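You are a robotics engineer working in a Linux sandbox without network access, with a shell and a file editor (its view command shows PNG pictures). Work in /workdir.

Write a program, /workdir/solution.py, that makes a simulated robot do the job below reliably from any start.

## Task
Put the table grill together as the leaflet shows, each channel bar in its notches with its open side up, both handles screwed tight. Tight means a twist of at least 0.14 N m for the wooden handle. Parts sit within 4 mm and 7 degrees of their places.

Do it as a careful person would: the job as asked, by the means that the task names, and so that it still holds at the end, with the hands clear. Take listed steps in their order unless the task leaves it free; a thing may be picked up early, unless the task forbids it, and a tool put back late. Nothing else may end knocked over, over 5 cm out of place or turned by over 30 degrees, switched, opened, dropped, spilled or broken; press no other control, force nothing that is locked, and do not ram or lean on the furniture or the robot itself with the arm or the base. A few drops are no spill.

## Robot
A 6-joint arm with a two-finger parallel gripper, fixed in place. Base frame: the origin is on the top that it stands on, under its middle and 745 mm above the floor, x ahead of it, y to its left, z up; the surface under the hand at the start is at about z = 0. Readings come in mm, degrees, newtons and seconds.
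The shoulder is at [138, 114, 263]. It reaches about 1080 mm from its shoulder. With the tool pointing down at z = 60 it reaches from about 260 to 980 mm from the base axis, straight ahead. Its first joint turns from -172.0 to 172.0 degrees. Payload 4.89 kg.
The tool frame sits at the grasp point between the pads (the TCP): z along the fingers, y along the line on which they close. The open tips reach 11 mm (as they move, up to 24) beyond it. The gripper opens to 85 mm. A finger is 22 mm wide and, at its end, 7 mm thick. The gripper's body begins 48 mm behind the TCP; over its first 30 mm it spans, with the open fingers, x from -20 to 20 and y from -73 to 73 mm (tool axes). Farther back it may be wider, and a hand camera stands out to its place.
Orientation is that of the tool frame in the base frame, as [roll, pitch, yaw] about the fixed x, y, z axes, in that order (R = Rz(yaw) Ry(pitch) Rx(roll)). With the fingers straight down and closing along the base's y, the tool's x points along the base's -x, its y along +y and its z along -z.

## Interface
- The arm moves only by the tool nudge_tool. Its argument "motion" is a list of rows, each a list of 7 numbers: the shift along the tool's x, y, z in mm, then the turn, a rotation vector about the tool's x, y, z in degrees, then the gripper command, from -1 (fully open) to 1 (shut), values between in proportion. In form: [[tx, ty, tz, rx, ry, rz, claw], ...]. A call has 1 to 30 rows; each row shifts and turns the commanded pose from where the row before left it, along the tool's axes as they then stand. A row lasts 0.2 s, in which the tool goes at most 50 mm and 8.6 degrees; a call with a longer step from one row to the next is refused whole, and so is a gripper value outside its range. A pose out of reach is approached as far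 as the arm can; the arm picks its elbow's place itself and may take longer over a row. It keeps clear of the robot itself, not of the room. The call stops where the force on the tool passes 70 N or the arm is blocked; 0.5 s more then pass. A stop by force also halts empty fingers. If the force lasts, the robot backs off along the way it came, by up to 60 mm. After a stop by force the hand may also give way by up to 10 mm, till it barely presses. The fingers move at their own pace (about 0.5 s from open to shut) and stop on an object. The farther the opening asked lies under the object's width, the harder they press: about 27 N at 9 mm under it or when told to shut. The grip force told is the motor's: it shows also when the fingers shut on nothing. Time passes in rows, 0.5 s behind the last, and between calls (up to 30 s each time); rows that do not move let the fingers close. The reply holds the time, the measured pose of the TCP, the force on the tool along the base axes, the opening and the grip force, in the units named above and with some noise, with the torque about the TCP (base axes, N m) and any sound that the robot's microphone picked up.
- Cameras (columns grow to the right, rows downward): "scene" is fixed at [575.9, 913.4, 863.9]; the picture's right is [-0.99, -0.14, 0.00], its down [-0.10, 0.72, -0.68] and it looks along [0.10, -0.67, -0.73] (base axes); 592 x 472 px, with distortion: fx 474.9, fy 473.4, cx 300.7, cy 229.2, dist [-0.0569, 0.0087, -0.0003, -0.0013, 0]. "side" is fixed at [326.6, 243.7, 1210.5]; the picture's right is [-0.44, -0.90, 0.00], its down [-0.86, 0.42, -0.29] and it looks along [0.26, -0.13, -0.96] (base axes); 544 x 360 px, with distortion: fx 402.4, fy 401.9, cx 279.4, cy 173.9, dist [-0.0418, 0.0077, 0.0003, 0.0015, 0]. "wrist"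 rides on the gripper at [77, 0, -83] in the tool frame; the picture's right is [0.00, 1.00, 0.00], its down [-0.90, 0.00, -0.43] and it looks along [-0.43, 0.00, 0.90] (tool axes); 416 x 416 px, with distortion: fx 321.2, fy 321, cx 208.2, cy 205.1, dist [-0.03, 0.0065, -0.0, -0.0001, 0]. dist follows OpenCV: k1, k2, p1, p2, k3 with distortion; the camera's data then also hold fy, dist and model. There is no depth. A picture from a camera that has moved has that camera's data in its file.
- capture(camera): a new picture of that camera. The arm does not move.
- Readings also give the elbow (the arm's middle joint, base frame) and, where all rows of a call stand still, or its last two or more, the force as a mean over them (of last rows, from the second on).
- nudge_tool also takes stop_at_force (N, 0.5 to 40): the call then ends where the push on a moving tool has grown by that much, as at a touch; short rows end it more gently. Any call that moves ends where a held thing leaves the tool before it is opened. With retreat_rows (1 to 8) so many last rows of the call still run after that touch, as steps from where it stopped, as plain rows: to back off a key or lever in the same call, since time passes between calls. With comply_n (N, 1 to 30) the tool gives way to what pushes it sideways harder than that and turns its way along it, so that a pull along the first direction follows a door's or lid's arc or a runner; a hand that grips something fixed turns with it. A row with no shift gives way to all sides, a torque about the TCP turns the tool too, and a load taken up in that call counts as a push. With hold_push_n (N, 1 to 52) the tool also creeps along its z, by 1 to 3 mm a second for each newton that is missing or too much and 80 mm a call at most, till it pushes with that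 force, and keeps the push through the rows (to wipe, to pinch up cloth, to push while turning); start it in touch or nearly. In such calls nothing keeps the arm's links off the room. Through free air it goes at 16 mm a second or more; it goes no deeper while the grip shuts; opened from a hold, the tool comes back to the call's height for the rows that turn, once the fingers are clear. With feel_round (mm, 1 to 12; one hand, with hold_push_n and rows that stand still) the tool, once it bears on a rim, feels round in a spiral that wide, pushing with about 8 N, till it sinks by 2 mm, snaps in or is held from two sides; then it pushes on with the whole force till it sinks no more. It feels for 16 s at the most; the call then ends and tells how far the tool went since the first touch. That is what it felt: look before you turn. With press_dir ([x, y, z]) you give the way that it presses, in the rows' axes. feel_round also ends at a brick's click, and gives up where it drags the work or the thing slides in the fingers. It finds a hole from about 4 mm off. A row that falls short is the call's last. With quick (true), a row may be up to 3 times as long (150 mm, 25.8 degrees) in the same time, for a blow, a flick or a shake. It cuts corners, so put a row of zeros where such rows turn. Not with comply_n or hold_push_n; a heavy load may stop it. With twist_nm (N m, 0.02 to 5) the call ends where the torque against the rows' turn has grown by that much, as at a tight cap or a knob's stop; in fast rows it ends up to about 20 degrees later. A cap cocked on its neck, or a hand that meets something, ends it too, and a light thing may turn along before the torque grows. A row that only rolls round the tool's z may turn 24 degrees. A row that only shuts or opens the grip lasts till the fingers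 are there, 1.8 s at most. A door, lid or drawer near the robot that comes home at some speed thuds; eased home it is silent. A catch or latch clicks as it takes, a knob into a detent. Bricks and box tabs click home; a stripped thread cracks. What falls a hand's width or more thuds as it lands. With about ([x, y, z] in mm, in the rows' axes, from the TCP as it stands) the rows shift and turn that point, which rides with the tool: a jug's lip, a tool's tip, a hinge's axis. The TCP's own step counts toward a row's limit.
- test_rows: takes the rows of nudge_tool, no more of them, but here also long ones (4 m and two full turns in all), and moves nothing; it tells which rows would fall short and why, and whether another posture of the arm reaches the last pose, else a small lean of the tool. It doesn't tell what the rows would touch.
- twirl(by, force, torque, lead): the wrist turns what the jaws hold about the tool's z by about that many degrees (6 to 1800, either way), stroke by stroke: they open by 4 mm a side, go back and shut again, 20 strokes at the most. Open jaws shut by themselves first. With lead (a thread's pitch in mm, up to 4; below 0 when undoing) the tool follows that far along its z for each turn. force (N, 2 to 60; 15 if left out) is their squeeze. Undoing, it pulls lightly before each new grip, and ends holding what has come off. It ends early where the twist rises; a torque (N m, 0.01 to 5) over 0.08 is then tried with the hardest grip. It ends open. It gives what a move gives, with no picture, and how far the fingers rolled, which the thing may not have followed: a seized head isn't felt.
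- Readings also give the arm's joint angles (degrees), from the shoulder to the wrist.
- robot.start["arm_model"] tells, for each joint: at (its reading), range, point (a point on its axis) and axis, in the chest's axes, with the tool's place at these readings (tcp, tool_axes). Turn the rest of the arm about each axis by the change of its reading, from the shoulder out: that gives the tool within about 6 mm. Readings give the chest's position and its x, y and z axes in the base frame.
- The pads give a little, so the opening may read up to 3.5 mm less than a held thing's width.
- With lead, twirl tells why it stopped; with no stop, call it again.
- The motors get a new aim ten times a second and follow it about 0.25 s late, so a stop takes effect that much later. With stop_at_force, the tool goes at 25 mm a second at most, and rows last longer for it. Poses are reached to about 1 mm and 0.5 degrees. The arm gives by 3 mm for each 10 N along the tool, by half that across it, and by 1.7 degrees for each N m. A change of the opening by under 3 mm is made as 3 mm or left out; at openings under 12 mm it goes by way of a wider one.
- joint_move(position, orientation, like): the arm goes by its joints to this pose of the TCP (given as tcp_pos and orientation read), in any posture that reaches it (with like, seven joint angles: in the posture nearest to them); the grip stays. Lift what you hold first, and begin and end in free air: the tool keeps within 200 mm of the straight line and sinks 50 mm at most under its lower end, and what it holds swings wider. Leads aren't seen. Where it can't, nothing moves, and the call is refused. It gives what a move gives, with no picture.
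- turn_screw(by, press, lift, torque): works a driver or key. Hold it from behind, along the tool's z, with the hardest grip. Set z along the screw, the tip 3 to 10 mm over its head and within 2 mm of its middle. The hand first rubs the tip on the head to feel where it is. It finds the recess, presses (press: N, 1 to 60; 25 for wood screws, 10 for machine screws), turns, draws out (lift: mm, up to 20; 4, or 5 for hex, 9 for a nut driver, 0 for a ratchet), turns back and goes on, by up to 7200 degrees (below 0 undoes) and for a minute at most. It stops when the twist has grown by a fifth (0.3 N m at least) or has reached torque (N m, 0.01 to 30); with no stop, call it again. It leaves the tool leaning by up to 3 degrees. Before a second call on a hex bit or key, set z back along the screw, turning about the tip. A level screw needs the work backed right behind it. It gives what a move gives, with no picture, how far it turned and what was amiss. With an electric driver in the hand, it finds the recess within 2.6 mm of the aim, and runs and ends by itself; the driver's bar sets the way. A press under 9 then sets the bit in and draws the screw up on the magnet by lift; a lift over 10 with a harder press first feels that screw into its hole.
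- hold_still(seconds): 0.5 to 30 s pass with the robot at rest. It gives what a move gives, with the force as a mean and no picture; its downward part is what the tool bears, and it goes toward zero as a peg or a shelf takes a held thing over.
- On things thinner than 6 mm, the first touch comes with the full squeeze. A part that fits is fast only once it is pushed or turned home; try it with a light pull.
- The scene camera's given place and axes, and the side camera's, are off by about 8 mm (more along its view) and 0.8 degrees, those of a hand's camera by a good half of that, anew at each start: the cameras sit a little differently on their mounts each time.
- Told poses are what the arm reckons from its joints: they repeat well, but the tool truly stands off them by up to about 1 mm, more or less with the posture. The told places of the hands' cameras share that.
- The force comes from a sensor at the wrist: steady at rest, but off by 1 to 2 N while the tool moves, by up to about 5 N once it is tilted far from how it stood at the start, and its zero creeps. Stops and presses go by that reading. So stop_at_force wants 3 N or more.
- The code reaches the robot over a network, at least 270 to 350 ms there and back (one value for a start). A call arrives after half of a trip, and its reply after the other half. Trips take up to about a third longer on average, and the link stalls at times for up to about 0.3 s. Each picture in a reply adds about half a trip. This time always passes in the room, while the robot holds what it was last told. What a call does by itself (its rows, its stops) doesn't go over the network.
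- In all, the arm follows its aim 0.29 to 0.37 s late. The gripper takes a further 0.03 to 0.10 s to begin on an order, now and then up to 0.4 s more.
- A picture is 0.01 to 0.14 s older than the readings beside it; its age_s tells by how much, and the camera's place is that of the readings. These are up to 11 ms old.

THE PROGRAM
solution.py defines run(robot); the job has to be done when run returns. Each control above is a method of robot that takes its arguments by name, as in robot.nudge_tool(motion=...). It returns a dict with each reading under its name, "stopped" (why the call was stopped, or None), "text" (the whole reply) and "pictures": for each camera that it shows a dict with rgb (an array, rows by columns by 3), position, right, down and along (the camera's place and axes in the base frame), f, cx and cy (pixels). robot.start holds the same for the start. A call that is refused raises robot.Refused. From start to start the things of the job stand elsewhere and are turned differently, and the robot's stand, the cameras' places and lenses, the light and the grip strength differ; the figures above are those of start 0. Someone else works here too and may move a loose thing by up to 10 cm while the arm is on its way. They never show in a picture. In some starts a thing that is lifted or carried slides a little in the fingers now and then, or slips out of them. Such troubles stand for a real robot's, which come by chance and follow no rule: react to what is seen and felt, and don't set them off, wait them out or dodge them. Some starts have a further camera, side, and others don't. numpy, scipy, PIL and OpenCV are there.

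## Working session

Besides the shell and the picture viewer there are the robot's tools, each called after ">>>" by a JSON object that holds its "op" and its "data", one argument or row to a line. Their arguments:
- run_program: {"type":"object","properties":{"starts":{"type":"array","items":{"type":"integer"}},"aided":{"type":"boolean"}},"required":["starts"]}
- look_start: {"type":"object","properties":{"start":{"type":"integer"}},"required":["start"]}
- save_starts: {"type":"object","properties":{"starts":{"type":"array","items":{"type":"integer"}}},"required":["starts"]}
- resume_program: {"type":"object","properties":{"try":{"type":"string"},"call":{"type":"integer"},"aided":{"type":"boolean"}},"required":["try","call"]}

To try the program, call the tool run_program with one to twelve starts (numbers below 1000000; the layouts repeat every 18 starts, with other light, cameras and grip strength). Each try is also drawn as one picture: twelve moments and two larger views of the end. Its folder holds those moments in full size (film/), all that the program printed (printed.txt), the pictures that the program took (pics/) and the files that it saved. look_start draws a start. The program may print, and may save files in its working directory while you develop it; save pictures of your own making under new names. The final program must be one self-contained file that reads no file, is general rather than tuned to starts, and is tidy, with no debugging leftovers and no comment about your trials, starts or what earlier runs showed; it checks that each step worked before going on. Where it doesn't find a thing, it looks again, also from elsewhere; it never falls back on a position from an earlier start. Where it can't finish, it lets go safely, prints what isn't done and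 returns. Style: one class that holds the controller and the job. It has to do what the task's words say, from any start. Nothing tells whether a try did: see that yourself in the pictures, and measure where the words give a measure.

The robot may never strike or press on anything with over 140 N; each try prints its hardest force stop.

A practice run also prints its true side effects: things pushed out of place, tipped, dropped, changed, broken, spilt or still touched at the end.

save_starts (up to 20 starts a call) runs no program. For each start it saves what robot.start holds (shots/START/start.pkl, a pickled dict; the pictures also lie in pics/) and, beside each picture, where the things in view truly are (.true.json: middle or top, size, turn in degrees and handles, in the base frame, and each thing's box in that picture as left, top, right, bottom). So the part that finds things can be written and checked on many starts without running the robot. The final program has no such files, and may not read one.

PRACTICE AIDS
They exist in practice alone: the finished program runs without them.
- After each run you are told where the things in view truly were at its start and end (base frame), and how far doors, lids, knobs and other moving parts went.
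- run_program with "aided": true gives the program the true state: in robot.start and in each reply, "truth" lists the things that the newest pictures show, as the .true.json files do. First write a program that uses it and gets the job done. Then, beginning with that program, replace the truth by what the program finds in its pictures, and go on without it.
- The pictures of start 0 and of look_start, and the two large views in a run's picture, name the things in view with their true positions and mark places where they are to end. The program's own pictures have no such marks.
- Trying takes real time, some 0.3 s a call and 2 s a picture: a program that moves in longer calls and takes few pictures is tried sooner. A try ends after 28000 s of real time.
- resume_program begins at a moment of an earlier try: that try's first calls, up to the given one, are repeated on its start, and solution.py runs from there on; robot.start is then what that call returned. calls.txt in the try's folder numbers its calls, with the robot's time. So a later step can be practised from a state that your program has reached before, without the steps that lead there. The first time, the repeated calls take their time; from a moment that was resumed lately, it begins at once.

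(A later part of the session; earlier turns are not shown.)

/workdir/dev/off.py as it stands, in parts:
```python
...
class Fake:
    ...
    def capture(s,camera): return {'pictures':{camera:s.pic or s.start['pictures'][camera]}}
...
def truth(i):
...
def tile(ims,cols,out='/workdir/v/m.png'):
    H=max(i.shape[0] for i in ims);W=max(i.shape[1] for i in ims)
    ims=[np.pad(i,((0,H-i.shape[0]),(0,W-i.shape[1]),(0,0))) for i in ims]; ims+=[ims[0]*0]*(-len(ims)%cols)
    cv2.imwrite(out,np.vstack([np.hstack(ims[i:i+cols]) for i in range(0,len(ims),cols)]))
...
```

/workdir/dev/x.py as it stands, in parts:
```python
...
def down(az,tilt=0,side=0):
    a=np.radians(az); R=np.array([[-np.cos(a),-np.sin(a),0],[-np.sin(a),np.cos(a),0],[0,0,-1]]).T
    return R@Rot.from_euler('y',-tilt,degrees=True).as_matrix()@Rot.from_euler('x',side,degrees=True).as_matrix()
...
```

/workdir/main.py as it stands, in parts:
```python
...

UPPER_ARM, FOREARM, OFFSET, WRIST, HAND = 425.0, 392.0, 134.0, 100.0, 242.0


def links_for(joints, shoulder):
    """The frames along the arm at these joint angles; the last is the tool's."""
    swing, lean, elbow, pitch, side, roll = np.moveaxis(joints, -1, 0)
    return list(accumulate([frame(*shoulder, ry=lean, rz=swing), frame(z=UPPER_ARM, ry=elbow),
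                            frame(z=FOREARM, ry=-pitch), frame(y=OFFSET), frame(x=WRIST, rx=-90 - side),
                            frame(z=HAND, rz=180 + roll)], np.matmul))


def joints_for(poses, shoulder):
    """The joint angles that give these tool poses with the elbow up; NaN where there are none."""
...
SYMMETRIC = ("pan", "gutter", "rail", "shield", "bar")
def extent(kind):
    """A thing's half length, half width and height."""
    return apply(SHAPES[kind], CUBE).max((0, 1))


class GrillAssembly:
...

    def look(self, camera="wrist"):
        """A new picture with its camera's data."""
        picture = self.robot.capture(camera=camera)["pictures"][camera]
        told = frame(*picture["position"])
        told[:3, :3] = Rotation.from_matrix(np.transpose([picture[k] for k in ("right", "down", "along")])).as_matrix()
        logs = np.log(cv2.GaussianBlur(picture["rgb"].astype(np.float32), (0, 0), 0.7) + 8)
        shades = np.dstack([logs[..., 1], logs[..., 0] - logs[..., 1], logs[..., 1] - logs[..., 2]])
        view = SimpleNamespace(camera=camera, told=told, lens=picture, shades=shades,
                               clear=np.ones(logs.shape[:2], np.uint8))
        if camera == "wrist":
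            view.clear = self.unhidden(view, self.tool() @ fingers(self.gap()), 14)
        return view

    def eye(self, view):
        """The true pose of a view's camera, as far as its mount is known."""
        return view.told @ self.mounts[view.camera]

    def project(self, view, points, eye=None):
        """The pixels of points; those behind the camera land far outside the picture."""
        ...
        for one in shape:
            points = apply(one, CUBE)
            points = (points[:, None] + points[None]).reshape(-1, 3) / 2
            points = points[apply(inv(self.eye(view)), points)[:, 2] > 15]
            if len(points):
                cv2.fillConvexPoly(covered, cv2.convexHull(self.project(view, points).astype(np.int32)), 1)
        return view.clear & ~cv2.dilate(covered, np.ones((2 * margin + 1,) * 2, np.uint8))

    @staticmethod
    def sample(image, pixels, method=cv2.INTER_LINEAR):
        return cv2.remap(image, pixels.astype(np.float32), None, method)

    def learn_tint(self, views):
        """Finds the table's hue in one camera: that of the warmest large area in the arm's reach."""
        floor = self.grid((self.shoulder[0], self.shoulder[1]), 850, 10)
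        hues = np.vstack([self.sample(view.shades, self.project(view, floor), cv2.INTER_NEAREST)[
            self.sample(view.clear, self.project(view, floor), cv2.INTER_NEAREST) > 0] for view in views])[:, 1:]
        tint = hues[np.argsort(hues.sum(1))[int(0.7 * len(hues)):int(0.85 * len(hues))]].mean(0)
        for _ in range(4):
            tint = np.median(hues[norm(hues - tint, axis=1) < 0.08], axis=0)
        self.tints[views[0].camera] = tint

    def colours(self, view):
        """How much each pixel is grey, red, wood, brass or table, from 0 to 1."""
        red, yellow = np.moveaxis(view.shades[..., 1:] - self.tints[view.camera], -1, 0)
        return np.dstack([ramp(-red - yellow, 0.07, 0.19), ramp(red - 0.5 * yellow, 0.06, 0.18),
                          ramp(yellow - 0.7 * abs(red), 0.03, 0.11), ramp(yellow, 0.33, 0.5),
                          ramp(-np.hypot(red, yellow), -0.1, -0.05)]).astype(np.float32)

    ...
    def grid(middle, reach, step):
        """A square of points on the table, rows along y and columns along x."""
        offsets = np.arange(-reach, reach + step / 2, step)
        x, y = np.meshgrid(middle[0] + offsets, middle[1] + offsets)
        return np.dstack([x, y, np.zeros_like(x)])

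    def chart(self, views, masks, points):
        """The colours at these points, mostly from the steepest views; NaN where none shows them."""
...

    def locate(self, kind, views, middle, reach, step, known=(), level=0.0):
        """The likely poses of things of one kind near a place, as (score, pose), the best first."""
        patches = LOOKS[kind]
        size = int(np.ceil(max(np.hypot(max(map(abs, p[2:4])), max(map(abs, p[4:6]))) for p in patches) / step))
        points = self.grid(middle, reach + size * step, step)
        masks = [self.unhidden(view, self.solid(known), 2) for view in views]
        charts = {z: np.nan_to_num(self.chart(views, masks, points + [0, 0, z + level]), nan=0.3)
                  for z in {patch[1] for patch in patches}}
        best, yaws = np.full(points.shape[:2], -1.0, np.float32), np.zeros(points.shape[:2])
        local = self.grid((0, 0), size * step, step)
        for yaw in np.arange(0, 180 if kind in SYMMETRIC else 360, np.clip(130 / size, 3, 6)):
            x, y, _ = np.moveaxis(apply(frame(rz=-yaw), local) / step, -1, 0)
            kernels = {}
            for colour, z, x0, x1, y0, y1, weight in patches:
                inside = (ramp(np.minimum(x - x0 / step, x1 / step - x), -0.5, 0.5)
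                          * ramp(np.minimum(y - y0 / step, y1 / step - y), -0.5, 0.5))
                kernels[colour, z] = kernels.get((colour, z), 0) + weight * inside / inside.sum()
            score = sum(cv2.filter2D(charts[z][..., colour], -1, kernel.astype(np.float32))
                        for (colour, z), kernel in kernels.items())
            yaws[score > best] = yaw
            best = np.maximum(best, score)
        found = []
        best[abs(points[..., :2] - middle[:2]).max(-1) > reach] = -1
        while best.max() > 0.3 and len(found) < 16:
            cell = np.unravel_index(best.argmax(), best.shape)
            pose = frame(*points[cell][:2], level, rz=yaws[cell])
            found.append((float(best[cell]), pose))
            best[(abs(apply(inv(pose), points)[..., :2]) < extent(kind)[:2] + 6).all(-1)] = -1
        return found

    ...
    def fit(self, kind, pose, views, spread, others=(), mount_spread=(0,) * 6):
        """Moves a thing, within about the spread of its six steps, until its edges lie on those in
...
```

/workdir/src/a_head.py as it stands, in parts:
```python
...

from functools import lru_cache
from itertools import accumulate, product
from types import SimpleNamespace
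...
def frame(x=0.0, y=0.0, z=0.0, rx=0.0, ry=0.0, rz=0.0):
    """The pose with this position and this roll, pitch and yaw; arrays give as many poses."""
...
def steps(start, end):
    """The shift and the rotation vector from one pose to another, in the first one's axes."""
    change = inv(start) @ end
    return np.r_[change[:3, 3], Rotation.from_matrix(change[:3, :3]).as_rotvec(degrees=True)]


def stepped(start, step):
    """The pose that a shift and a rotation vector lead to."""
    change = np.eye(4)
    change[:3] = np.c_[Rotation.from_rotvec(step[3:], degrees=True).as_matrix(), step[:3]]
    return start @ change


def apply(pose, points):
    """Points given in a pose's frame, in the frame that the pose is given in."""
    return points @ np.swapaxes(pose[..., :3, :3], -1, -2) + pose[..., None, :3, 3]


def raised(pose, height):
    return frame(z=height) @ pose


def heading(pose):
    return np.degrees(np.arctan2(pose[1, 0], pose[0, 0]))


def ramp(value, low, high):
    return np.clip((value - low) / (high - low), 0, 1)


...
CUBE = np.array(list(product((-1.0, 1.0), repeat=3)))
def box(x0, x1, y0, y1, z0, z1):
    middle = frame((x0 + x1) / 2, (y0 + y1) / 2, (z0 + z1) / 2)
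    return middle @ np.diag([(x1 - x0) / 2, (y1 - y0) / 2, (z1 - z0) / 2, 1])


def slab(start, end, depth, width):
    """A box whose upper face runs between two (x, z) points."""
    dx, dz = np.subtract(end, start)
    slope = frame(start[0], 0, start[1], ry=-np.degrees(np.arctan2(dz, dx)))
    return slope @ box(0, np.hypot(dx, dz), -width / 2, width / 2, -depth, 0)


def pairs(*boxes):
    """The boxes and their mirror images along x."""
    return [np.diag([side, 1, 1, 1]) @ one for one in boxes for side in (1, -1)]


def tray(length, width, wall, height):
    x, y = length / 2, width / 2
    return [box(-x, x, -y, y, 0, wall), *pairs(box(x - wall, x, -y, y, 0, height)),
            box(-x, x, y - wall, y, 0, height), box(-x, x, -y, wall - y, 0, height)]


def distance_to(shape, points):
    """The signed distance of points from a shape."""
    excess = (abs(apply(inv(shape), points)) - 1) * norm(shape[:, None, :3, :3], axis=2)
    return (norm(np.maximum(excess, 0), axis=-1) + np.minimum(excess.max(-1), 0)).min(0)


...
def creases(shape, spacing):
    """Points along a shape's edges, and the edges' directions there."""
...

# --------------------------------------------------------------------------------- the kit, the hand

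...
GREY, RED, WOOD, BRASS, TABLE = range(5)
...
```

```bash
cd /workdir; cat > dev/t5.py <<'E'
from off import *
ims=[]
for i in range(58):
    g=GrillAssembly(Fake(i)); v=g.look('scene'); g.learn_tint([v])
    floor=g.grid(g.shoulder,1500,10)
    bare=(g.sample(g.colours(v)[...,TABLE],g.project(v,floor))>0.5).astype(np.uint8)
    b0=bare.copy()
    bare=cv2.morphologyEx(bare,cv2.MORPH_OPEN,np.ones((3,3)))
    n,lab,st,_=cv2.connectedComponentsWithStats(cv2.dilate(bare,np.ones((5,5))))
    m=(lab==1+st[1:,4].argmax())&(bare>0)
    c,s,a=cv2.minAreaRect(floor[m][:,:2].astype(np.float32))
    fb=[t for t in truth(i) if t.kind=='firebox'][0].pose
    T=frame(*c,rz=a); P=apply(inv(fb)@T,CUBE[::2]*[s[0]/2,s[1]/2,0])
    print(i,np.round(sorted(s)),np.round((heading(inv(fb)@T)+45)%90-45),P.min(0)[:2].round(),P.max(0)[:2].round())
    if i%3==0 or i<9:
        im=g.sample(v.lens['rgb'][...,::-1].copy(),g.project(v,floor)); im[b0>0]=im[b0>0]*0.5+np.array([0,90,0]); im[m]+=np.array([60,0,0],np.uint8)
        cv2.polylines(im,[((cv2.boxPoints((c,s,a))-floor[0,0,:2])/10).astype(np.int32)],True,(0,0,255)); ims.append(im[::-1,90:])
tile(ims[:24],8)
E
python3 dev/t5.py
```

```text
0 [ 902. 1312.] 6.0 [-689. -493.] [709. 540.]
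1 [ 880. 1280.] 0.0 [-660. -440.] [620. 440.]
2 [888. 890.] 2.0 [-594. -441.] [317. 473.]
3 [ 880. 1280.] 2.0 [-658. -456.] [652. 468.]
4 [ 870. 1120.] -0.0 [-650. -450.] [470. 420.]
5 [ 890. 1260.] -5.0 [-638. -516.] [695. 481.]
6 [ 870. 1040.] 1.0 [-651. -410.] [404. 478.]
7 [ 900. 1300.] -0.0 [-616. -407.] [684. 493.]
8 [ 898. 1266.] -1.0 [-657. -451.] [624. 469.]
9 [888. 952.] -1.0 [-685. -423.] [282. 481.]
10 [ 890. 1310.] -0.0 [-670. -440.] [640. 450.]
11 [ 891. 1287.] 1.0 [-650. -473.] [652. 440.]
12 [ 880. 1270.] 5.0 [-678. -505.] [664. 482.]
13 [ 890. 1060.] 0.0 [-656. -451.] [404. 439.]
14 [ 870. 1150.] 1.0 [-644. -461.] [521. 429.]
15 [ 900. 1210.] 0.0 [-640. -440.] [570. 460.]
16 [884. 983.] 0.0 [-631. -423.] [352. 461.]
17 [ 880. 1060.] -4.0 [-640. -522.] [479. 429.]
18 [ 898. 1287.] 5.0 [-699. -499.] [661. 508.]
19 [890. 960.] -0.0 [-650. -430.] [310. 460.]
20 [890. 960.] -0.0 [-660. -420.] [300. 470.]
21 [ 880. 1280.] 2.0 [-678. -467.] [632. 457.]
22 [ 890. 1280.] 0.0 [-660. -440.] [620. 450.]
23 [ 910. 1320.] -5.0 [-736. -492.] [659. 529.]
24 [ 887. 1041.] 2.0 [-683. -437.] [387. 484.]
25 [ 894. 1301.] 1.0 [-639. -413.] [673. 496.]
26 [ 898. 1308.] -1.0 [-650. -480.] [673. 441.]
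27 [880. 950.] -0.0 [-630. -410.] [320. 470.]
28 [ 910. 1160.] -0.0 [-660. -440.] [500. 470.]
29 [ 905. 1153.] 1.0 [-643. -501.] [525. 424.]
30 [ 900. 1320.] 5.0 [-666. -544.] [727. 467.]
31 [ 890. 1290.] 0.0 [-656. -451.] [634. 439.]
32 [ 880. 1240.] 1.0 [-645. -421.] [610. 480.]
33 [ 890. 1270.] -0.0 [-650. -410.] [620. 480.]
34 [ 891. 1287.] 0.0 [-645. -444.] [642. 447.]
35 [ 880. 1140.] -4.0 [-658. -507.] [540. 451.]
36 [ 883. 1286.] 6.0 [-687. -510.] [685. 503.]
37 [ 898. 1318.] 1.0 [-658. -452.] [678. 472.]
38 [920. 990.] 0.0 [-650. -420.] [340. 500.]
39 [ 870. 1260.] 2.0 [-679. -427.] [611. 487.]
40 [ 915. 1323.] -1.0 [-650. -454.] [683. 478.]
41 [ 900. 1310.] -5.0 [-727. -512.] [656. 498.]
42 [ 870. 1070.] 1.0 [-661. -430.] [424. 458.]
43 [ 920. 1310.] 0.0 [-626. -387.] [684. 533.]
44 [ 912. 1181.] -1.0 [-664. -456.] [533. 477.]
45 [890. 990.] -0.0 [-630. -440.] [360. 450.]
46 [ 880. 1150.] -0.0 [-650. -440.] [500. 440.]
47 [ 882. 1269.] 0.0 [-640. -484.] [631. 400.]
48 [ 880. 1280.] 5.0 [-677. -515.] [675. 473.]
49 [ 880. 1060.] 0.0 [-656. -451.] [404. 429.]
50 [ 890. 1300.] 1.0 [-645. -441.] [670. 472.]
51 [ 940. 1190.] -0.0 [-660. -420.] [530. 520.]
52 [ 910. 1318.] -1.0 [-642. -449.] [687. 475.]
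53 [ 890. 1060.] -4.0 [-638. -502.] [481. 459.]
54 [ 880. 1261.] 4.0 [-694. -481.] [627. 489.]
55 [ 910. 1000.] -0.0 [-630. -430.] [370. 480.]
56 [ 890. 1290.] 0.0 [-630. -430.] [660. 460.]
57 [ 900. 1090.] 2.0 [-680. -437.] [441. 501.]
```

View /workdir/v/m.png

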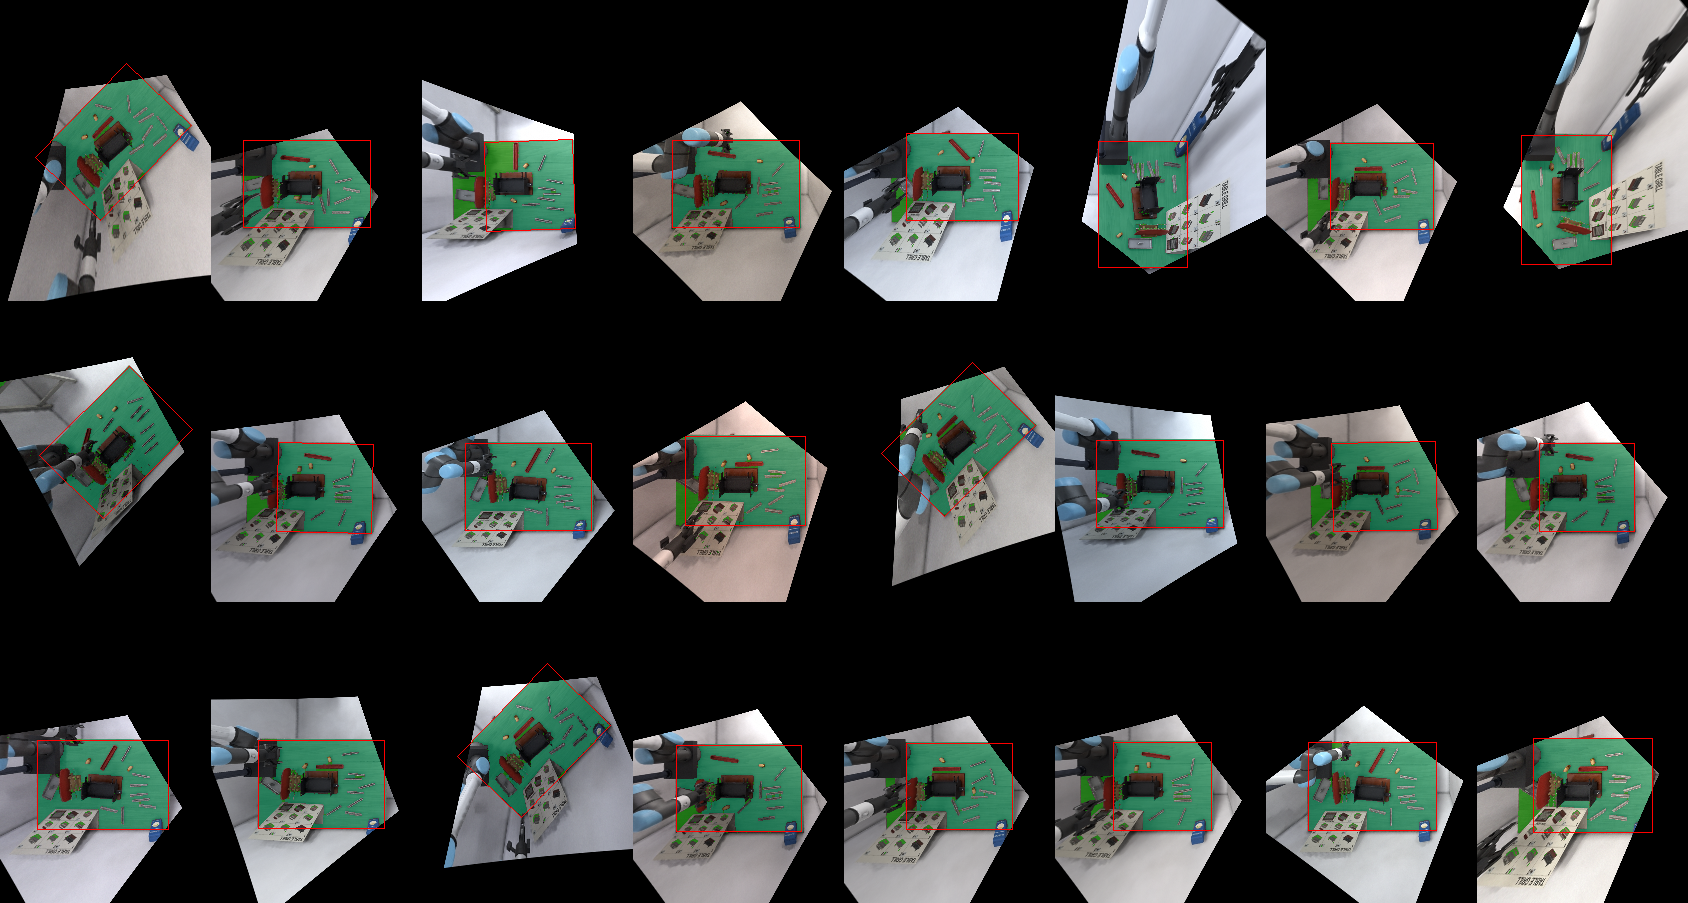

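```bash
cd /workdir; python3 - <<'E'
s=open('src/a_head.py').read()
i=s.index('# --------------------------------------------------------------------------------- the kit, the hand')
head=s[:i].replace("from itertools import accumulate, product","from itertools import accumulate, pairwise, product").replace("from functools import lru_cache\n","from functools import lru_cache\n")
head=head.replace('''def ramp(value, low, high):''','''def distance(first, second):
    return norm(first[..., :3, 3] - second[..., :3, 3], axis=-1)


def combinations(*choices):
    """One array for each list of choices; together they run through every combination."""
    return np.array(list(product(*choices)), float).T


def ramp(value, low, high):''')
open('src/a_head.py','w').write(head.rstrip()+'\n')
k=open('src/a_kin.py').read()
k=k.replace('''HAND = 425.0, 392.0, 134.0, 100.0, 242.0
''','''HAND = 425.0, 392.0, 134.0, 100.0, 242.0
JOINT_LIMITS = np.array([[-108, -90, 14, -60, 20, -172], [118, 105, 157.5, 265, 150, 172]])
JOINT_COMFORT = np.array([[-92, -40, 35, 40, 50, -150], [100, 90, 146, 200, 130, 150]])
JOINT_SWEEP = np.array([16, 14, 9, 6, 5, 3])  # the farthest that anything moves for one degree
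''')
k+='''

def strain(joints):
    """How near a posture is to the joints' limits: 0 when at ease, infinite beyond them."""
    shares = ((joints[..., None, :] - JOINT_COMFORT) / (JOINT_LIMITS - JOINT_COMFORT)).max(-2)
    return np.where(shares.max(-1) < 1, (np.maximum(shares, 0) ** 2).sum(-1), np.inf)


def tube(start, end, radius):
    """Points on a row of balls."""
    spokes = np.array([spoke for spoke in product((-1, 0, 1), repeat=3) if any(spoke)])
    middles = np.linspace(start, end, 2 + int(norm(np.subtract(end, start)) / 50))
    return (middles[:, None] + radius * spokes / norm(spokes, axis=1, keepdims=True)).reshape(-1, 3)


# Points on the forearm and on the three wrist links, each in its own frame.
LIMBS = [tube((0, 7, 0), (0, 7, FOREARM), 55), tube((0, -15, 0), (0, OFFSET, 0), 52),
         tube((-15, 0, 0), (WRIST, 0, 0), 52), tube((0, 0, -15), (0, 0, 100), 52)]


def fingertip(gap):
    """How far the fingertips reach beyond the TCP."""
    return np.interp(gap, [16, 30, 50, 85], [24.3, 23.5, 20.8, 11.3])


def fingers(gap):
    """The shape of the two fingers in the tool frame: pads, their backs and the knuckles."""
    inner, tip = gap / 2, fingertip(gap)
    return frame(rz=90) @ np.array(pairs(
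        box(inner, inner + 7.5, -11, 11, tip - 37.5, tip),
        box(inner + 7.5, inner + 13.5, -7.5, 7.5, tip - 55, tip - 7),
        slab((inner + 13.5, tip - 22), (inner + 24, tip - 48), 12, 15),
        slab((inner + 29, tip - 50), (max(inner + 30, 68), -72), 28, 35)))


@lru_cache
def hand_points(gap):
    """Points on the fingers, the gripper's body and the camera, in the tool frame."""
    body = np.array([box(-24, 24, -48, 48, -78, -44), box(-40, 40, -44, 44, -140, -78),
                     box(-62, -40, -20, 20, -130, -80), box(40, 104, -19, 19, -126, -78)])
    return np.vstack([creases(fingers(gap), 5)[0], creases(body, 12)[0], *apply(fingers(gap), CUBE)])
'''
open('src/a_kin.py','w').write(k)
E
cat > src/b_kit.py <<'E'


# ----------------------------------------------------------------------------------------- the kit

# A "handle" lies on its side with its brass end towards +x; an "upright" is one stood on that end.
SHAPES = {kind: np.array(boxes) for kind, boxes in {
    "firebox": [
        box(-160, 160, -110, 110, 0, 17.5), box(-134, 134, -54, 84, 37, 41),
        box(-134, 134, -54, -50, 37, 68), box(-134, 134, 80, 84, 37, 68),
        *pairs(box(134, 138, -54, 105, 37, 78.3), box(134, 138, -104, -54, 62, 80),
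               box(134, 138, -54, -37.6, 37, 101), box(134, 138, -32.4, 57.4, 37, 101),
               box(134, 138, 57.4, 105, 37, 83), box(134, 138, 62.6, 91.4, 37, 101),
               box(134, 138, 96.6, 105, 37, 101), box(138, 194, -3, 29, 61, 65),
               box(97, 103, -106, -54, 61, 67.5), box(97, 103, -106, -100, 61, 77.5),
               box(97, 103, -66, -60, 61, 77.5))],
    "rack": [box(-75, 75, -60, 60, 0, 8.5),
             *pairs(*[box(52, 68, max(y - 17.5, -60), min(y + 17.5, 60), 8.5, 23.5) for y in (-63, -21, 21, 63)])],
    "handle": [box(-27, 13, -14, 14, 0, 28), box(13, 27, -11.5, 11.5, 2.5, 25.5)],
    "upright": [box(-11.5, 11.5, -11.5, 11.5, 0, 14), box(-14, 14, -14, 14, 14, 54)],
    "pan": [*tray(230, 100, 2, 20), box(-18, 18, -2.5, 2.5, 0, 42)],
    "gutter": tray(267, 32, 3, 18),
    "rail": [box(-133.3, 133.3, -2, 2, 0, 8), box(-149, 149, -2, 2, 8, 24), *pairs(box(122, 149, -2, 2, 24, 34)),
             *[box(x - 6, x + 6, -2, 2, 24, 34) for x in range(-96, 97, 32)]],
    "shield": [box(-133.3, 133.3, -2, 2, 0, 8), box(-149, 149, -2, 2, 8, 50),
               *pairs(slab((0, 81), (80, 78), 40, 4), slab((80, 78), (135, 67.5), 40, 4),
                      slab((135, 67.5), (149, 50), 20, 4))],
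    "bar": [box(-85, 85, -6.8, 6.8, 0, 1.7), box(-85, 85, 6.8, 8.5, 1.7, 16), box(-85, 85, -8.5, -6.8, 1.7, 16)],
}.items()}
EDGES = {kind: creases(shape, 4) for kind, shape in SHAPES.items()}
EXTENTS = {kind: apply(shape, CUBE).max((0, 1)) for kind, shape in SHAPES.items()}  # half length, half width, height
TURNS = {"firebox": [0], "rack": [0], "handle": [0], "upright": range(0, 360, 30)}  # others look alike end for end
STAND_UP = frame(-14, 0, 27, ry=90)  # a handle's frame in that of the upright which it becomes

# The leaflet's steps, each with its part's seat in the firebox's frame (y towards the back).
STEPS = [("right handle", "upright", frame(178, 13, 66)), ("left handle", "upright", frame(-178, 13, 66)),
         ("ember pan", "pan", frame(0, 15, 41)), ("grease gutter", "gutter", frame(0, -83, 67.5)),
         ("front rail", "rail", frame(0, -35, 70.3)), ("rear rail", "rail", frame(0, 60, 75)),
         ("wind shield", "shield", frame(0, 94, 75)),
         *[(f"channel bar {i + 1}", "bar", frame(32 * i - 112, 0, 96, ry=-2.8, rz=90)) for i in range(8)]]
RACK_SLOTS = [("rail", frame(0, -42, 8.5)), ("rail", frame(0, 0, 8.5)), ("shield", frame(0, 42, 8.5))]

# How each thing looks from above: (colour, height, x0, x1, y0, y1, weight). A negative weight marks
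# a patch beside the thing, where that colour should be missing.
GREY, RED, WOOD, BRASS, TABLE = range(5)


def rim(colour, z, x, y, gap, width, weight):
    """Four patches round a rectangle."""
    return [(colour, z, *patch, weight / 4) for patch in (
        (-x, x, y + gap, y + gap + width), (-x, x, -y - gap - width, -y - gap),
        (x + gap, x + gap + width, -y, y), (-x - gap - width, -x - gap, -y, y))]


LOOKS = {
    "firebox": [(GREY, 55, -130, 130, -48, 78, 0.4), (RED, 17, -158, 158, -108, -60, 0.4),
                (RED, 17, 140, 158, -108, 108, 0.1), (RED, 17, -158, -140, -108, 108, 0.1),
                *rim(RED, 17, 160, 110, 4, 20, -0.6), *rim(GREY, 17, 160, 110, 4, 40, -0.2)],
    "rack": [(WOOD, 12, -73, 73, -58, 34, 0.8), *rim(WOOD, 12, 75, 60, 3, 15, -0.8),
             (RED, 70, -140, 140, 38, 46, 0.4), (RED, 70, -140, 140, -46, -38, -0.2)],
    "pan": [(GREY, 12, -113, 113, -48, 48, 1), *rim(GREY, 12, 115, 50, 3, 15, -1)],
    "gutter": [(RED, 10, -132, 132, -15, 15, 1), *rim(RED, 10, 134, 16, 3, 12, -1.2)],
    "bar": [(GREY, 10, -84, 84, -7, 7, 1), *rim(GREY, 10, 85, 9, 2.5, 8, -1.3)],
    "handle": [(WOOD, 14, -26, 26, -12, 12, 0.8), (BRASS, 14, 14, 26, -10, 10, 0.2),
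               (BRASS, 14, -26, 10, -10, 10, -0.2), *rim(WOOD, 14, 27, 14, 2, 8, -1)],
    "upright": [(WOOD, 50, -10, 10, -10, 10, 1), *rim(WOOD, 50, 10, 10, 5, 8, -1)],
}


def variants(kind, pose):
    """The poses in which a thing would lie just as it does in this one."""
    return pose @ frame(rz=np.array(TURNS.get(kind, [0, 180])))


def grips(width, release, openings, lows, offsets=(0,), tilts=(0,), sides=(0,), skews=(0,), turns=(0, 180), cost=0.0):
    """Ways to take a thing across a width, with the fingertips' lowest corner at one of the lows.

    A positive tilt raises the camera. A hand that comes leaning to the side or skewed turns the thing
    square as it shuts, so its pose on the approach differs from the one in which it then holds."""
    ways = np.zeros(np.prod([len(c) for c in (openings, lows, offsets, tilts, sides, skews, turns)]), [
        ("approach", float, (4, 4)), ("hold", float, (4, 4)), ("width", float), ("opening", int),
        ("release", int), ("cost", float)]).view(np.recarray)
    opening, low, x, tilt, side, skew, turn = combinations(openings, lows, offsets, tilts, sides, skews, turns)
    aim = frame(z=low + 11 * abs(np.sin(np.radians(tilt))), ry=-tilt, rz=turn) @ frame(z=fingertip(width), rx=180)
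    ways.approach, ways.hold = frame(x, rx=side, rz=skew) @ aim, frame(x) @ aim
    ways.width, ways.release = width, release
    ways.opening = opening + width / np.cos(np.radians(skew)) - width + 22 * abs(np.tan(np.radians(skew)))
    ways.cost = (cost + (tilt / 25) ** 2 + ((x - offsets[0]) / 40) ** 2 + (side / 8) ** 2 + (skew / 12) ** 2
                 + abs(low - lows[0]) / 6 + abs(opening - openings[0]) / 8)
    return ways


TILTS = (0, -10, 10, -20, 20, -30, 30, 38, 45, 52, 58)
GRIPS = {kind: np.concatenate(ways).view(np.recarray) for kind, ways in {
    "handle": [grips(28, 46, (48, 40), (4,), tilts=(*TILTS, -35, 64), skews=(0, -15, 15, -30, 30))],
    "upright": [grips(28, 40, (50, 42), (20,), turns=range(0, 360, 30))],
    "pan": [grips(5, 18, (26,), (24,), tilts=TILTS), grips(36, 46, (52,), (24,), tilts=TILTS, turns=(90, 270), cost=2)],
    "gutter": [grips(32, 39, (48, 42), (4,), (0, -25, 25, -50, 50), TILTS, skews=(0, -15, 15))],
    "rail": [grips(4, 13, (16, 13), (14, 17, 20), (0, -32, 32), TILTS, (0, -3, 3, -6, 6))],
    "shield": [grips(4, 14, (20,), (50,), (0, -20, 20), TILTS)],
    "bar": [grips(17, 22, (32, 26), (9, 4), (0, -20, 20, -45, 45, -68, 68), TILTS, skews=(0, -12, 12, -24, 24, -35, 35))],
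}.items()}
E
cat > src/b_class.py <<'E'


# ----------------------------------------------------------------------------------------- the job

CELL, ROOM = 10, 1400  # the room's chart: the size of a cell, and how far it reaches from the shoulder
TALLEST = 280  # nothing on the table is taken to be higher
ATTEMPTS = 8


class GrillAssembly:
    """Holds what is known of the room, moves the arm and does the leaflet's steps.

    A thing has a kind, a pose, the base that it stands on (None for the table) and, once it is in
    place, its seat. A step that goes wrong raises RuntimeError."""

    def __init__(self, robot):
        self.robot, self.reading = robot, robot.start
        self.shoulder = np.add(robot.start["chest position"], robot.start["arm_model"]["point"][0])
        self.claw = 1 - 2 * min(self.gap(), 85) / 85
        self.mounts = {camera: np.eye(4) for camera in robot.start["pictures"]}
        self.camera = inv(self.tool()) @ self.pose_of(robot.start["pictures"]["wrist"])
        self.tints = {}
        self.floor = self.grid(self.shoulder, ROOM, CELL)
        self.table = self.heights = self.firebox = self.held = None
        self.things = []
        self.setbacks, self.random = 0, np.random.default_rng(0)

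    def tool(self):
        return frame(*self.reading["tcp_pos"], *self.reading["orientation"])

    def gap(self):
        return self.reading["finger_gap"]

    def others(self, thing):
        return [other for other in self.things if other is not thing]

    def add(self, kind, pose, base=None):
        self.things.append(SimpleNamespace(kind=kind, pose=pose, base=base, seat=None))
        return self.things[-1]

    def relocate(self, thing, pose):
        """Notes a thing's new pose; what stands on it goes along."""
        change = pose @ inv(thing.pose)
        for other in self.things:
            if other is thing or other.base is thing:
                other.pose = change @ other.pose
E
python3 - <<'E'
s=open('/workdir/src/c_vision.py').read()
s=s.replace('''    def look(self, camera="wrist"):
        """A new picture with its camera's data."""
        picture = self.robot.capture(camera=camera)["pictures"][camera]
        told = frame(*picture["position"])
        told[:3, :3] = Rotation.from_matrix(np.transpose([picture[k] for k in ("right", "down", "along")])).as_matrix()
''','''    @staticmethod
    def pose_of(picture):
        pose = frame(*picture["position"])
        pose[:3, :3] = Rotation.from_matrix(np.transpose([picture[k] for k in ("right", "down", "along")])).as_matrix()
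        return pose

    def look(self, camera="wrist"):
        """A new picture with its camera's data."""
        picture = self.robot.capture(camera=camera)["pictures"][camera]
''').replace("camera=camera, told=told,","camera=camera, told=self.pose_of(picture),")
s=s.replace("for yaw in np.arange(0, 180 if kind in SYMMETRIC else 360, np.clip(130 / size, 3, 6)):","for yaw in np.arange(0, 360 / len(variants(kind, np.eye(4))), np.clip(130 / size, 3, 6)):")
s=s.replace("extent(kind)[:2]","EXTENTS[kind][:2]")
open('/workdir/src/c_vision.py','w').write(s)
E
cat > src/d_room.py <<'E'

    # ----------------------------------------------------------------------------------- the room

    def bare_table(self, views):
        """The cells of the room's chart in which these views show the table's top."""
        bare = self.chart(views, [view.clear for view in views], self.floor)[..., TABLE] > 0.5
        return cv2.morphologyEx(bare.astype(np.uint8), cv2.MORPH_OPEN, np.ones((3, 3)))

    def measure_table(self, bare):
        """Finds the table's outline, as a flat box, round its bare parts and the robot's foot."""
        wide = cv2.morphologyEx(bare, cv2.MORPH_OPEN, np.ones((6, 6)))
        _, areas, sizes, _ = cv2.connectedComponentsWithStats(cv2.dilate(wide, np.ones((15, 15))))
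        if len(sizes) < 2:
            raise RuntimeError("no table in sight")
        top = (areas == 1 + sizes[1:, cv2.CC_STAT_AREA].argmax()) & (bare > 0) | (norm(self.floor, axis=-1) < 100)
        middle, (length, width), angle = cv2.minAreaRect(self.floor[top][:, :2].astype(np.float32))
        self.table = frame(*middle, rz=angle) @ box(-length / 2, length / 2, -width / 2, width / 2, -1, 1)

    def behind_walls(self):
        """The cells beyond the table's far edges, at any of which a wall may stand."""
        cells, shoulder = apply(inv(self.table), self.floor), apply(inv(self.table), self.shoulder[None])[0]
        halves = norm(self.table[:3, :3], axis=0)
        return np.any([(side * cells[..., axis] > 1) & ((1 - side * shoulder[axis]) * halves[axis] > 400)
                       for axis, side in product((0, 1), (-1, 1))], axis=0)

    def room_around(self, things):
        """How far each cell of the chart lies from these things' outlines."""
        spaces = [(abs(apply(inv(thing.pose), self.floor))[..., :2] - EXTENTS[thing.kind][:2]).max(-1)
                  for thing in things]
        return np.min(spaces, axis=0)

    def chart_heights(self, bare):
        """Gives a height to all that covers the table and is no part of the kit: the broader, the taller.
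        What is very broad, like the leaflet, is taken to lean back from its front edge."""
        on_table = abs(apply(inv(self.table), self.floor)).max(-1) < 1
        covered = (on_table & (bare == 0) & (self.room_around(self.things) > 25)).astype(np.uint8)
        covered = cv2.morphologyEx(covered, cv2.MORPH_OPEN, np.ones((3, 3)))
        covered = cv2.morphologyEx(covered, cv2.MORPH_CLOSE, np.ones((5, 5)))
        depths = CELL * cv2.distanceTransform(covered, cv2.DIST_L2, 5)
        count, areas = cv2.connectedComponents(covered)
        x, y, _ = np.moveaxis(apply(inv(self.firebox.pose), self.floor), -1, 0)
        heights = np.zeros(bare.shape, np.float32)
        for area in (areas == index for index in range(1, count)):
            heights[area] = min(TALLEST, 4 * depths[area].max())
            if np.ptp(x[area]) > 300 and y[area].mean() > 0:
                fronts = np.where(abs(x[area][:, None] - x[area]) < 20, y[area], np.inf).min(1)
                heights[area] = np.minimum(TALLEST, 2 * (y[area] - fronts))
        heights[norm(self.floor, axis=-1) < 260] = np.minimum(heights[norm(self.floor, axis=-1) < 260], 135)
        self.heights = np.where(self.behind_walls(), 5000, heights)

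    def cells(self, points):
        """The indices of the chart's cells under these points."""
        index = np.clip(np.rint((points[..., :2] - self.floor[0, 0, :2]) / CELL).astype(int), 0, len(self.floor) - 1)
        return index[..., 1], index[..., 0]

    def clearance(self, joints, gap, things, load=None):
        """For each posture, how far the arm, the hand and the points of its load stay from the room
        and from these things."""
        hand = hand_points(round(gap)) if load is None else np.vstack([hand_points(round(gap)), load])
        links = links_for(joints, self.shoulder)[1:]
        points = np.concatenate([apply(link, own) for link, own in zip(links, [*LIMBS, hand])], axis=-2)
        space = points[..., 2] - self.heights[self.cells(points)]
        low = points[..., 2] < 200
        points, nearest = points[low], space[low]
        for thing in things:
            local = apply(inv(thing.pose), points)
            near = (abs(local) < EXTENTS[thing.kind] + 30).all(-1)
            nearest[near] = np.minimum(nearest[near], distance_to(SHAPES[thing.kind], local[near]))
        space[low] = nearest
        return space.min(-1)
E
cat > src/e_motion.py <<'E'

    # ------------------------------------------------------------------------------------- moving

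    def rows(self, path):
        return [[*steps(start, end).tolist(), self.claw] for start, end in pairwise([self.tool(), *path])]

    def follow(self, path, **options):
        """Moves through these poses, one for each row, and checks that the load is still there."""
        self.reading = self.robot.nudge_tool(motion=self.rows(path), **options)
        if self.held and self.gap() < max(self.held.width - 5, self.held.width / 2):
            self.held = None
            raise RuntimeError("it slipped out of the fingers")

    def set_gap(self, gap):
        self.claw = float(1 - 2 * gap / 85)
        self.follow([self.tool()])

    def glide(self, curve, speed=42.0):
        """Follows a curve of poses, given for 0 to 1, starting and ending gently."""
        shares = np.linspace(0, 1, 25)
        strides = np.array([steps(start, end) for start, end in pairwise(map(curve, shares))])
        rows = np.r_[0, np.maximum(norm(strides[:, :3], axis=1) / speed, norm(strides[:, 3:], axis=1) / 7).cumsum()]
        for begin, end in pairwise(np.linspace(0, rows[-1], 2 + int(rows[-1] / 26))):
            ticks = np.arange(int(end - begin) + 4) + 0.5
            pace = np.minimum(1, np.minimum(ticks / 2.5, ticks[::-1] / 3.5))
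            path = [curve(share) for share in np.interp(begin + (end - begin) * pace.cumsum() / pace.sum(), rows, shares)]
            self.follow(path)
            if self.reading["stopped"] or distance(self.tool(), path[-1]) > 10:
                raise RuntimeError(f"the arm did not arrive: {self.reading['stopped'] or 'out of reach'}")

    def slide(self, goal, speed=25.0):
        """Moves the tool along a straight line."""
        start = self.tool()
        self.glide(lambda share: stepped(start, share * steps(start, goal)), speed)

    def feel_towards(self, goal, pace, force):
        """Moves straight towards a pose by so many mm for each row, and tells whether it touched."""
        start = self.tool()
        count = 1 + int(distance(start, goal) / pace)
        path = [stepped(start, share * steps(start, goal)) for share in np.arange(1, count + 1) / count]
        for first in range(0, count, 30):
            self.follow(path[first:first + 30], stop_at_force=force)
            if self.reading["stopped"]:
                return True
        return False

    def can_reach(self, pose):
        """Asks the robot whether it could take this pose without meeting itself."""
        joints = np.linspace(*joints_for(np.array([self.tool(), pose]), self.shoulder), 13)[1:]
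        text = self.robot.test_rows(motion=self.rows(links_for(joints, self.shoulder)[-1]))["text"]
        return "fall short" not in text

    def posture_above(self, pose, level):
        """The joint angles that raise a pose to a level, drawn in or out as far as the reach requires."""
        outward = (pose[:2, 3] - self.shoulder[:2]) / norm(pose[:2, 3] - self.shoulder[:2])
        shifts = np.arange(-240, 241, 15)
        joints = joints_for(frame(*np.outer(outward, shifts), level - pose[2, 3]) @ pose, self.shoulder)
        return joints[np.argmin(strain(joints) + abs(shifts) / 20)]

    def travel(self, goal):
        """Goes to a pose in free air: up, across at the lowest level that is clear, and down."""
        start, held = self.tool(), self.held
        load = held and apply(inv(held.grasp), EDGES[held.thing.kind][0][::3])
        things = self.others(held and held.thing)
        ends = joints_for(np.array([start, goal]), self.shoulder)
        margins = np.minimum(self.clearance(ends, self.gap(), things, load), 12) - 3
        for level in range(int(min(start[2, 3], goal[2, 3])), 640, 35):
            first, last = (self.posture_above(pose, level) if level > pose[2, 3] + 5 else joints
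                           for pose, joints in zip((start, goal), ends))
            legs = [(a, b, margin) for a, b, margin in ((ends[0], first, margins[0]), (first, last, 25),
                                                        (last, ends[1], margins[1])) if not np.allclose(a, b, atol=0.01)]
            if np.isfinite([first, last]).all() and all(
                    self.clearance(np.linspace(a, b, 2 + int(abs(b - a) @ JOINT_SWEEP / 35)), self.gap(), things,
                                   load).min() >= margin for a, b, margin in legs):
                for a, b, _ in legs:
                    self.glide(lambda share, a=a, b=b: links_for(a + share * (b - a), self.shoulder)[-1])
                return
        raise RuntimeError("no free way for the arm")

    # ----------------------------------------------------------------------------------- planning

    def doubt(self, count):
        """Random costs that grow with each setback, so that a new attempt goes another way."""
        return self.random.uniform(0, 0.8 * min(self.setbacks, 4), count)

    def look_at(self, point, reach, unlike=()):
        """Takes a picture of a point from that far away, as steeply as the arm can, and from another
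        side than these views."""
        lean, bearing, roll = combinations((0, 12, 24, 36, 48), range(0, 360, 30), range(0, 360, 30))
        eyes = frame(*point, ry=lean, rz=bearing) @ frame(z=reach, rx=180, rz=roll - bearing) @ frame(rx=-6)
        poses = eyes @ inv(self.camera)
        joints = joints_for(poses, self.shoulder)
        costs = lean / 12 + 3 * strain(joints) + self.doubt(len(poses))
        costs += np.nan_to_num(abs(joints - joints_for(self.tool(), self.shoulder)).max(-1) / 50)
        for view in unlike:
            costs += 5 * ramp(distance(eyes, view.told), 0.55 * reach, 0)
            costs += 2 * ramp(np.vecdot(eyes[:, :3, 0], view.told[:3, 0]), 0, 1)
        if self.gap() < 80:
            self.set_gap(85)
        for index in np.argsort(costs)[:np.isfinite(costs).sum()]:
            if self.clearance(joints[index], 85, self.things) > 35 and self.can_reach(poses[index]):
                self.travel(poses[index])
                return self.look()
        raise RuntimeError("no place to look from")

    def effort(self, poses):
        """The cost of the postures in which the tool comes down to these poses."""
        return 2 * np.maximum(*(strain(joints_for(raised(poses, height), self.shoulder)) for height in (0, 50)))

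    def tightness(self, pose, gap, things):
        """The cost of coming down to a pose with little room for the hand; infinite with none."""
        space = self.clearance(joints_for(raised(pose, np.array([0, 15, 50])), self.shoulder), gap, things).min()
        return 3 * ramp(space, 4, 0) if space > 0.3 else np.inf

    def plan(self, thing, targets, extras=0.0, limit=np.inf):
        """The best way to grip a thing and the best of the target poses to take it to, each of which
        may have an extra cost; None if there is none under the limit."""
        ways = GRIPS[thing.kind]
        costs = ways.cost + self.effort(thing.pose @ ways.approach) + self.doubt(len(ways))
        ways, costs = ways[costs < limit], costs[costs < limit]
        totals = costs[:, None] + self.effort(targets @ ways.hold[:, None]) + extras
        best = None
        for i in np.argsort(totals.min(1, initial=np.inf)):
            if totals[i].min() >= limit:
                break
            pick = thing.pose @ ways[i].approach
            totals[i] += self.tightness(pick, ways[i].opening, self.things)
            for j in np.argsort(totals[i])[:8]:
                if totals[i, j] >= limit:
                    break
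                place = targets[j] @ ways[i].hold
                total = totals[i, j] + self.tightness(place, ways[i].release, self.others(thing))
                if total < limit and self.can_reach(pick) and self.can_reach(place):
                    best, limit = (ways[i], targets[j]), total - 0.2
        return best

    def free_spots(self, thing, kind):
        """Poses on the bare table, in easy reach, for a thing that is then of this kind; and their costs."""
        on_table = abs(apply(inv(self.table), self.floor)).max(-1) < 0.97
        room = np.minimum(CELL * cv2.distanceTransform((on_table & (self.heights == 0)).astype(np.uint8), cv2.DIST_L2, 5),
                          self.room_around(self.others(thing)))
        cells = self.floor[::4, ::4]
        cells = cells[(room[::4, ::4] > 40) & (abs(norm(cells[..., :2] - self.shoulder[:2], axis=-1) - 570) < 190)]
        spots = frame(cells[:, :1], cells[:, 1:2], rz=np.arange(0, 360, 30)).reshape(-1, 4, 4)
        outline = combinations(np.linspace(-1, 1, 9), (-1, 1), (0,)).T * EXTENTS[kind]
        space = room[self.cells(apply(spots, outline))].min(-1)
        costs = distance(spots, thing.pose) / 400 + 4 * ramp(space, 110, 30)
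        best = [index for index in np.argsort(costs) if space[index] > 30][:144]
        return spots[best], costs[best]
E
cat > src/f_job.py <<'E'

    # ------------------------------------------------------------------------------------ finding

    def sweep(self):
        """Takes pictures of all the table that is in reach, from high up."""
        counts = np.ceil(2 * norm(self.table[:3, :2], axis=0) / 350).astype(int)
        x, y = combinations(*[(2 * np.arange(count) + 1) / count - 1 for count in counts])
        stations = list(apply(self.table, np.c_[x, y, 0 * x]))
        views = []
        while stations:
            station = stations.pop(int(np.argmin(norm(stations - self.tool()[:3, 3], axis=1))))
            outward = (station - self.shoulder) * [1, 1, 0]
            if norm(outward) > 150:
                try:
                    views.append(self.look_at(station + outward * (np.clip(norm(outward), 300, 980) / norm(outward) - 1), 500))
                except RuntimeError as problem:
                    print(f"part of the table was not seen: {problem}")
        if not views:
            raise RuntimeError("the table cannot be seen")
        return views

    def survey(self):
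        """Finds the firebox and every part that is not yet on it, and charts what else is in the way."""
        views = self.sweep()
        self.learn_tint(views)
        bare = self.bare_table(views)
        self.measure_table(bare)
        self.things = [thing for thing in self.things if self.firebox is thing or self.firebox is thing.base]
        middle, reach = self.table[:3, 3], abs(self.table[:2, :2]).sum(1).max()
        for kind, count in (("firebox", 1), ("rack", 1), ("pan", 1), ("gutter", 1), ("bar", 8), ("handle", 2), ("upright", 2)):
            count -= sum(thing.kind == kind or (kind in HANDLES and thing.kind in HANDLES) for thing in self.things)
            found = self.locate(kind, views, middle, reach, 3 if kind in HANDLES else 4, self.things) if count > 0 else []
            for score, pose in [one for one in found if abs(apply(inv(self.table), one[1][None, :3, 3])).max() < 1][:count]:
                if score > SURE:
                    self.adopt(self.add(kind, pose), views)
        if self.firebox is None:
            raise RuntimeError("the firebox was not found")
        self.chart_heights(bare)

    def adopt(self, thing, views):
        """Takes in a newly found thing, and what stands in it."""
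        if thing.kind == "firebox":
            self.firebox = thing
        if thing.kind not in HANDLES:
            thing.pose, _ = self.fit(thing.kind, thing.pose, views, [5, 5, 0, 0, 0, 2], self.others(thing))
        if thing.kind == "rack":
            for kind, slot in RACK_SLOTS:
                pose, agreement = self.fit(kind, thing.pose @ slot, views, [5, 1, 0, 1, 0, 0.5], self.things)
                if agreement > CLEAR_EDGES:
                    self.add(kind, pose, thing)

    def calibrate(self):
        """Measures the firebox and the hand camera's mount together, from several sides."""
        views = []
        for x in (0, 60, -60, 0):
            views.append(self.look_at(apply(self.firebox.pose, np.array([[x, 0, 60]]))[0], 300, views))
        for _ in range(2):
            pose, agreement = self.fit("firebox", self.firebox.pose, views, [5, 5, 1, 0.05, 0.05, 1.5],
                                       self.others(self.firebox), [4, 4, 5, 0.5, 0.5, 0.5])
            self.relocate(self.firebox, pose)
        if agreement < CLEAR_EDGES:
            raise RuntimeError("the firebox could not be measured")

    def measure(self, thing, view, spread):
        """Corrects a thing's pose from a view in which it is expected, and tells whether it is there."""
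        pose, agreement = self.fit(thing.kind, thing.pose, [view], spread, self.others(thing))
        if agreement > CLEAR_EDGES:
            self.relocate(thing, pose)
        return agreement > CLEAR_EDGES

    def sight(self, thing, view, reach):
        """Finds a thing again in a view, even if it has been moved by this much; tells whether it did."""
        if thing.base is not None:
            return self.measure(thing.base, view, [3, 3, 0.5, 0.1, 0.1, 1]) and self.measure(thing, view, [4, 1.5, 1, 2, 0.5, 0.5])
        known = [other for other in self.others(thing) if other.base is not thing]
        found = self.locate(thing.kind, [view], thing.pose[:3, 3], reach, 1.5 if thing.kind in HANDLES else 2.5, known, 0.001)
        if not found or found[0][0] < SURE:
            return False
        self.relocate(thing, min(variants(thing.kind, found[0][1]), key=lambda pose: abs(steps(thing.pose, pose)[5])))
        return thing.kind in HANDLES or self.measure(thing, view, [3, 3, 0.3, 0.1, 0.1, 2])

    def find(self, thing):
        """Goes to look at a thing, if need be from several sides."""
        views = []
        for reach in (170 + 1.2 * EXTENTS[thing.kind][0], 400, 400):
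            views.append(self.look_at(thing.pose[:3, 3] + [0, 0, EXTENTS[thing.kind][2] / 2], reach, views))
            if self.sight(thing, views[-1], 125):
                return
        raise RuntimeError(f"the {thing.kind} is not where it was")

    # ----------------------------------------------------------------------------------- handling

    def pick(self, thing, way):
        """Grips a thing and lifts it."""
        self.set_gap(way.opening)
        self.travel(raised(thing.pose @ way.approach, 50))
        expected = thing.pose
        if not self.sight(thing, self.look(), 110) or distance(thing.pose, expected) > 12 or abs(steps(expected, thing.pose)[5]) > 12:
            return False
        goal = thing.pose @ way.approach
        self.slide(raised(goal, EXTENTS[thing.kind][2] - way.hold[2, 3] + 30), 15)
        if self.feel_towards(goal, 4, 6) and distance(self.tool(), goal) > 3:
            raise RuntimeError("the fingers met something")
        grasp = way.hold @ inv(way.approach) @ inv(thing.pose) @ self.tool()
        self.set_gap(0)
        if abs(self.gap() - way.width) > min(3, way.width / 2):
            raise RuntimeError("the fingers did not shut on it")
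        grasp[:3, :3] = way.hold[:3, :3]
        self.held = SimpleNamespace(thing=thing, grasp=grasp, width=way.width, release=way.release)
        thing.base = None
        self.slide(raised(self.tool(), 45), 15)
        return True

    def let_go(self):
        """Opens the fingers and raises them off the thing."""
        held, self.held = self.held, None
        held.thing.pose = self.tool() @ inv(held.grasp)
        self.set_gap(held.release)
        self.slide(raised(self.tool(), 50), 15)

    def put_down(self, target):
        """Sets the held thing down on the table."""
        goal = target @ self.held.grasp
        self.travel(raised(goal, 40))
        self.slide(raised(goal, 12), 15)
        if not self.feel_towards(raised(goal, -12), 1.5, 4):
            raise RuntimeError("it did not reach the table")
        thing = self.held.thing
        self.let_go()
        thing.pose = target

    def hover(self, seat, height):
        """Brings the held thing over its seat, measures both, and gives the tool's pose at the seat."""
        held = self.held
        self.travel(raised(self.firebox.pose @ seat @ held.grasp, height))
        view = self.look()
        held.thing.pose = self.tool() @ inv(held.grasp)
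        if not self.measure(self.firebox, view, [2, 2, 0.5, 0.1, 0.1, 0.5]):
            raise RuntimeError("the firebox is not where it was")
        if held.thing.kind not in HANDLES and self.measure(held.thing, view, [3, 0.7, 1.5, 0.3, 1.5, 0.4]):
            held.grasp = inv(held.thing.pose) @ self.tool()
        return self.firebox.pose @ seat @ held.grasp

    def insert(self, seat):
        """Lowers the held part into its seat and lets go."""
        thing = self.held.thing
        goal = self.hover(seat, 45)
        self.slide(raised(goal, 38), 15)
        self.feel_towards(raised(goal, 14), 4, 5) or self.feel_towards(raised(goal, -8), 1.5, 5)
        self.let_go()
        thing.base = self.firebox

    def screw_on(self, seat):
        """Sets the held handle on its stud and screws it tight."""
        thing = self.held.thing
        goal = self.hover(seat, 45)
        self.slide(raised(goal, 18), 15)
        self.feel_towards(goal, 1.2, 4)
        self.follow([self.tool()] * 5, hold_push_n=8, feel_round=4)
        if self.tool()[2, 3] - goal[2, 3] > 6.5:
            raise RuntimeError("the handle did not find its stud")
        self.held = None
        thing.pose, thing.base = self.firebox.pose @ seat, self.firebox
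        for _ in range(4):
            self.reading = self.robot.twirl(by=720, force=15, torque=0.25, lead=1.25)
            if self.reading["stopped"]:
                break
        self.set_gap(44)
        self.slide(raised(self.tool(), 50), 15)

    def is_seated(self, thing, seat):
        """Looks at a part on the firebox and tells whether it sits in its seat."""
        view = self.look_at((self.firebox.pose @ seat)[:3, 3], 150 + 1.1 * EXTENTS[thing.kind][0])
        if thing.kind in HANDLES:
            return True
        if not (self.measure(self.firebox, view, [2, 2, 1, 0.1, 0.1, 0.5]) and self.measure(thing, view, [4, 2, 3, 2, 1.5, 1])):
            raise RuntimeError(f"the {thing.kind} is not on the firebox")
        error = steps(self.firebox.pose @ seat, thing.pose)
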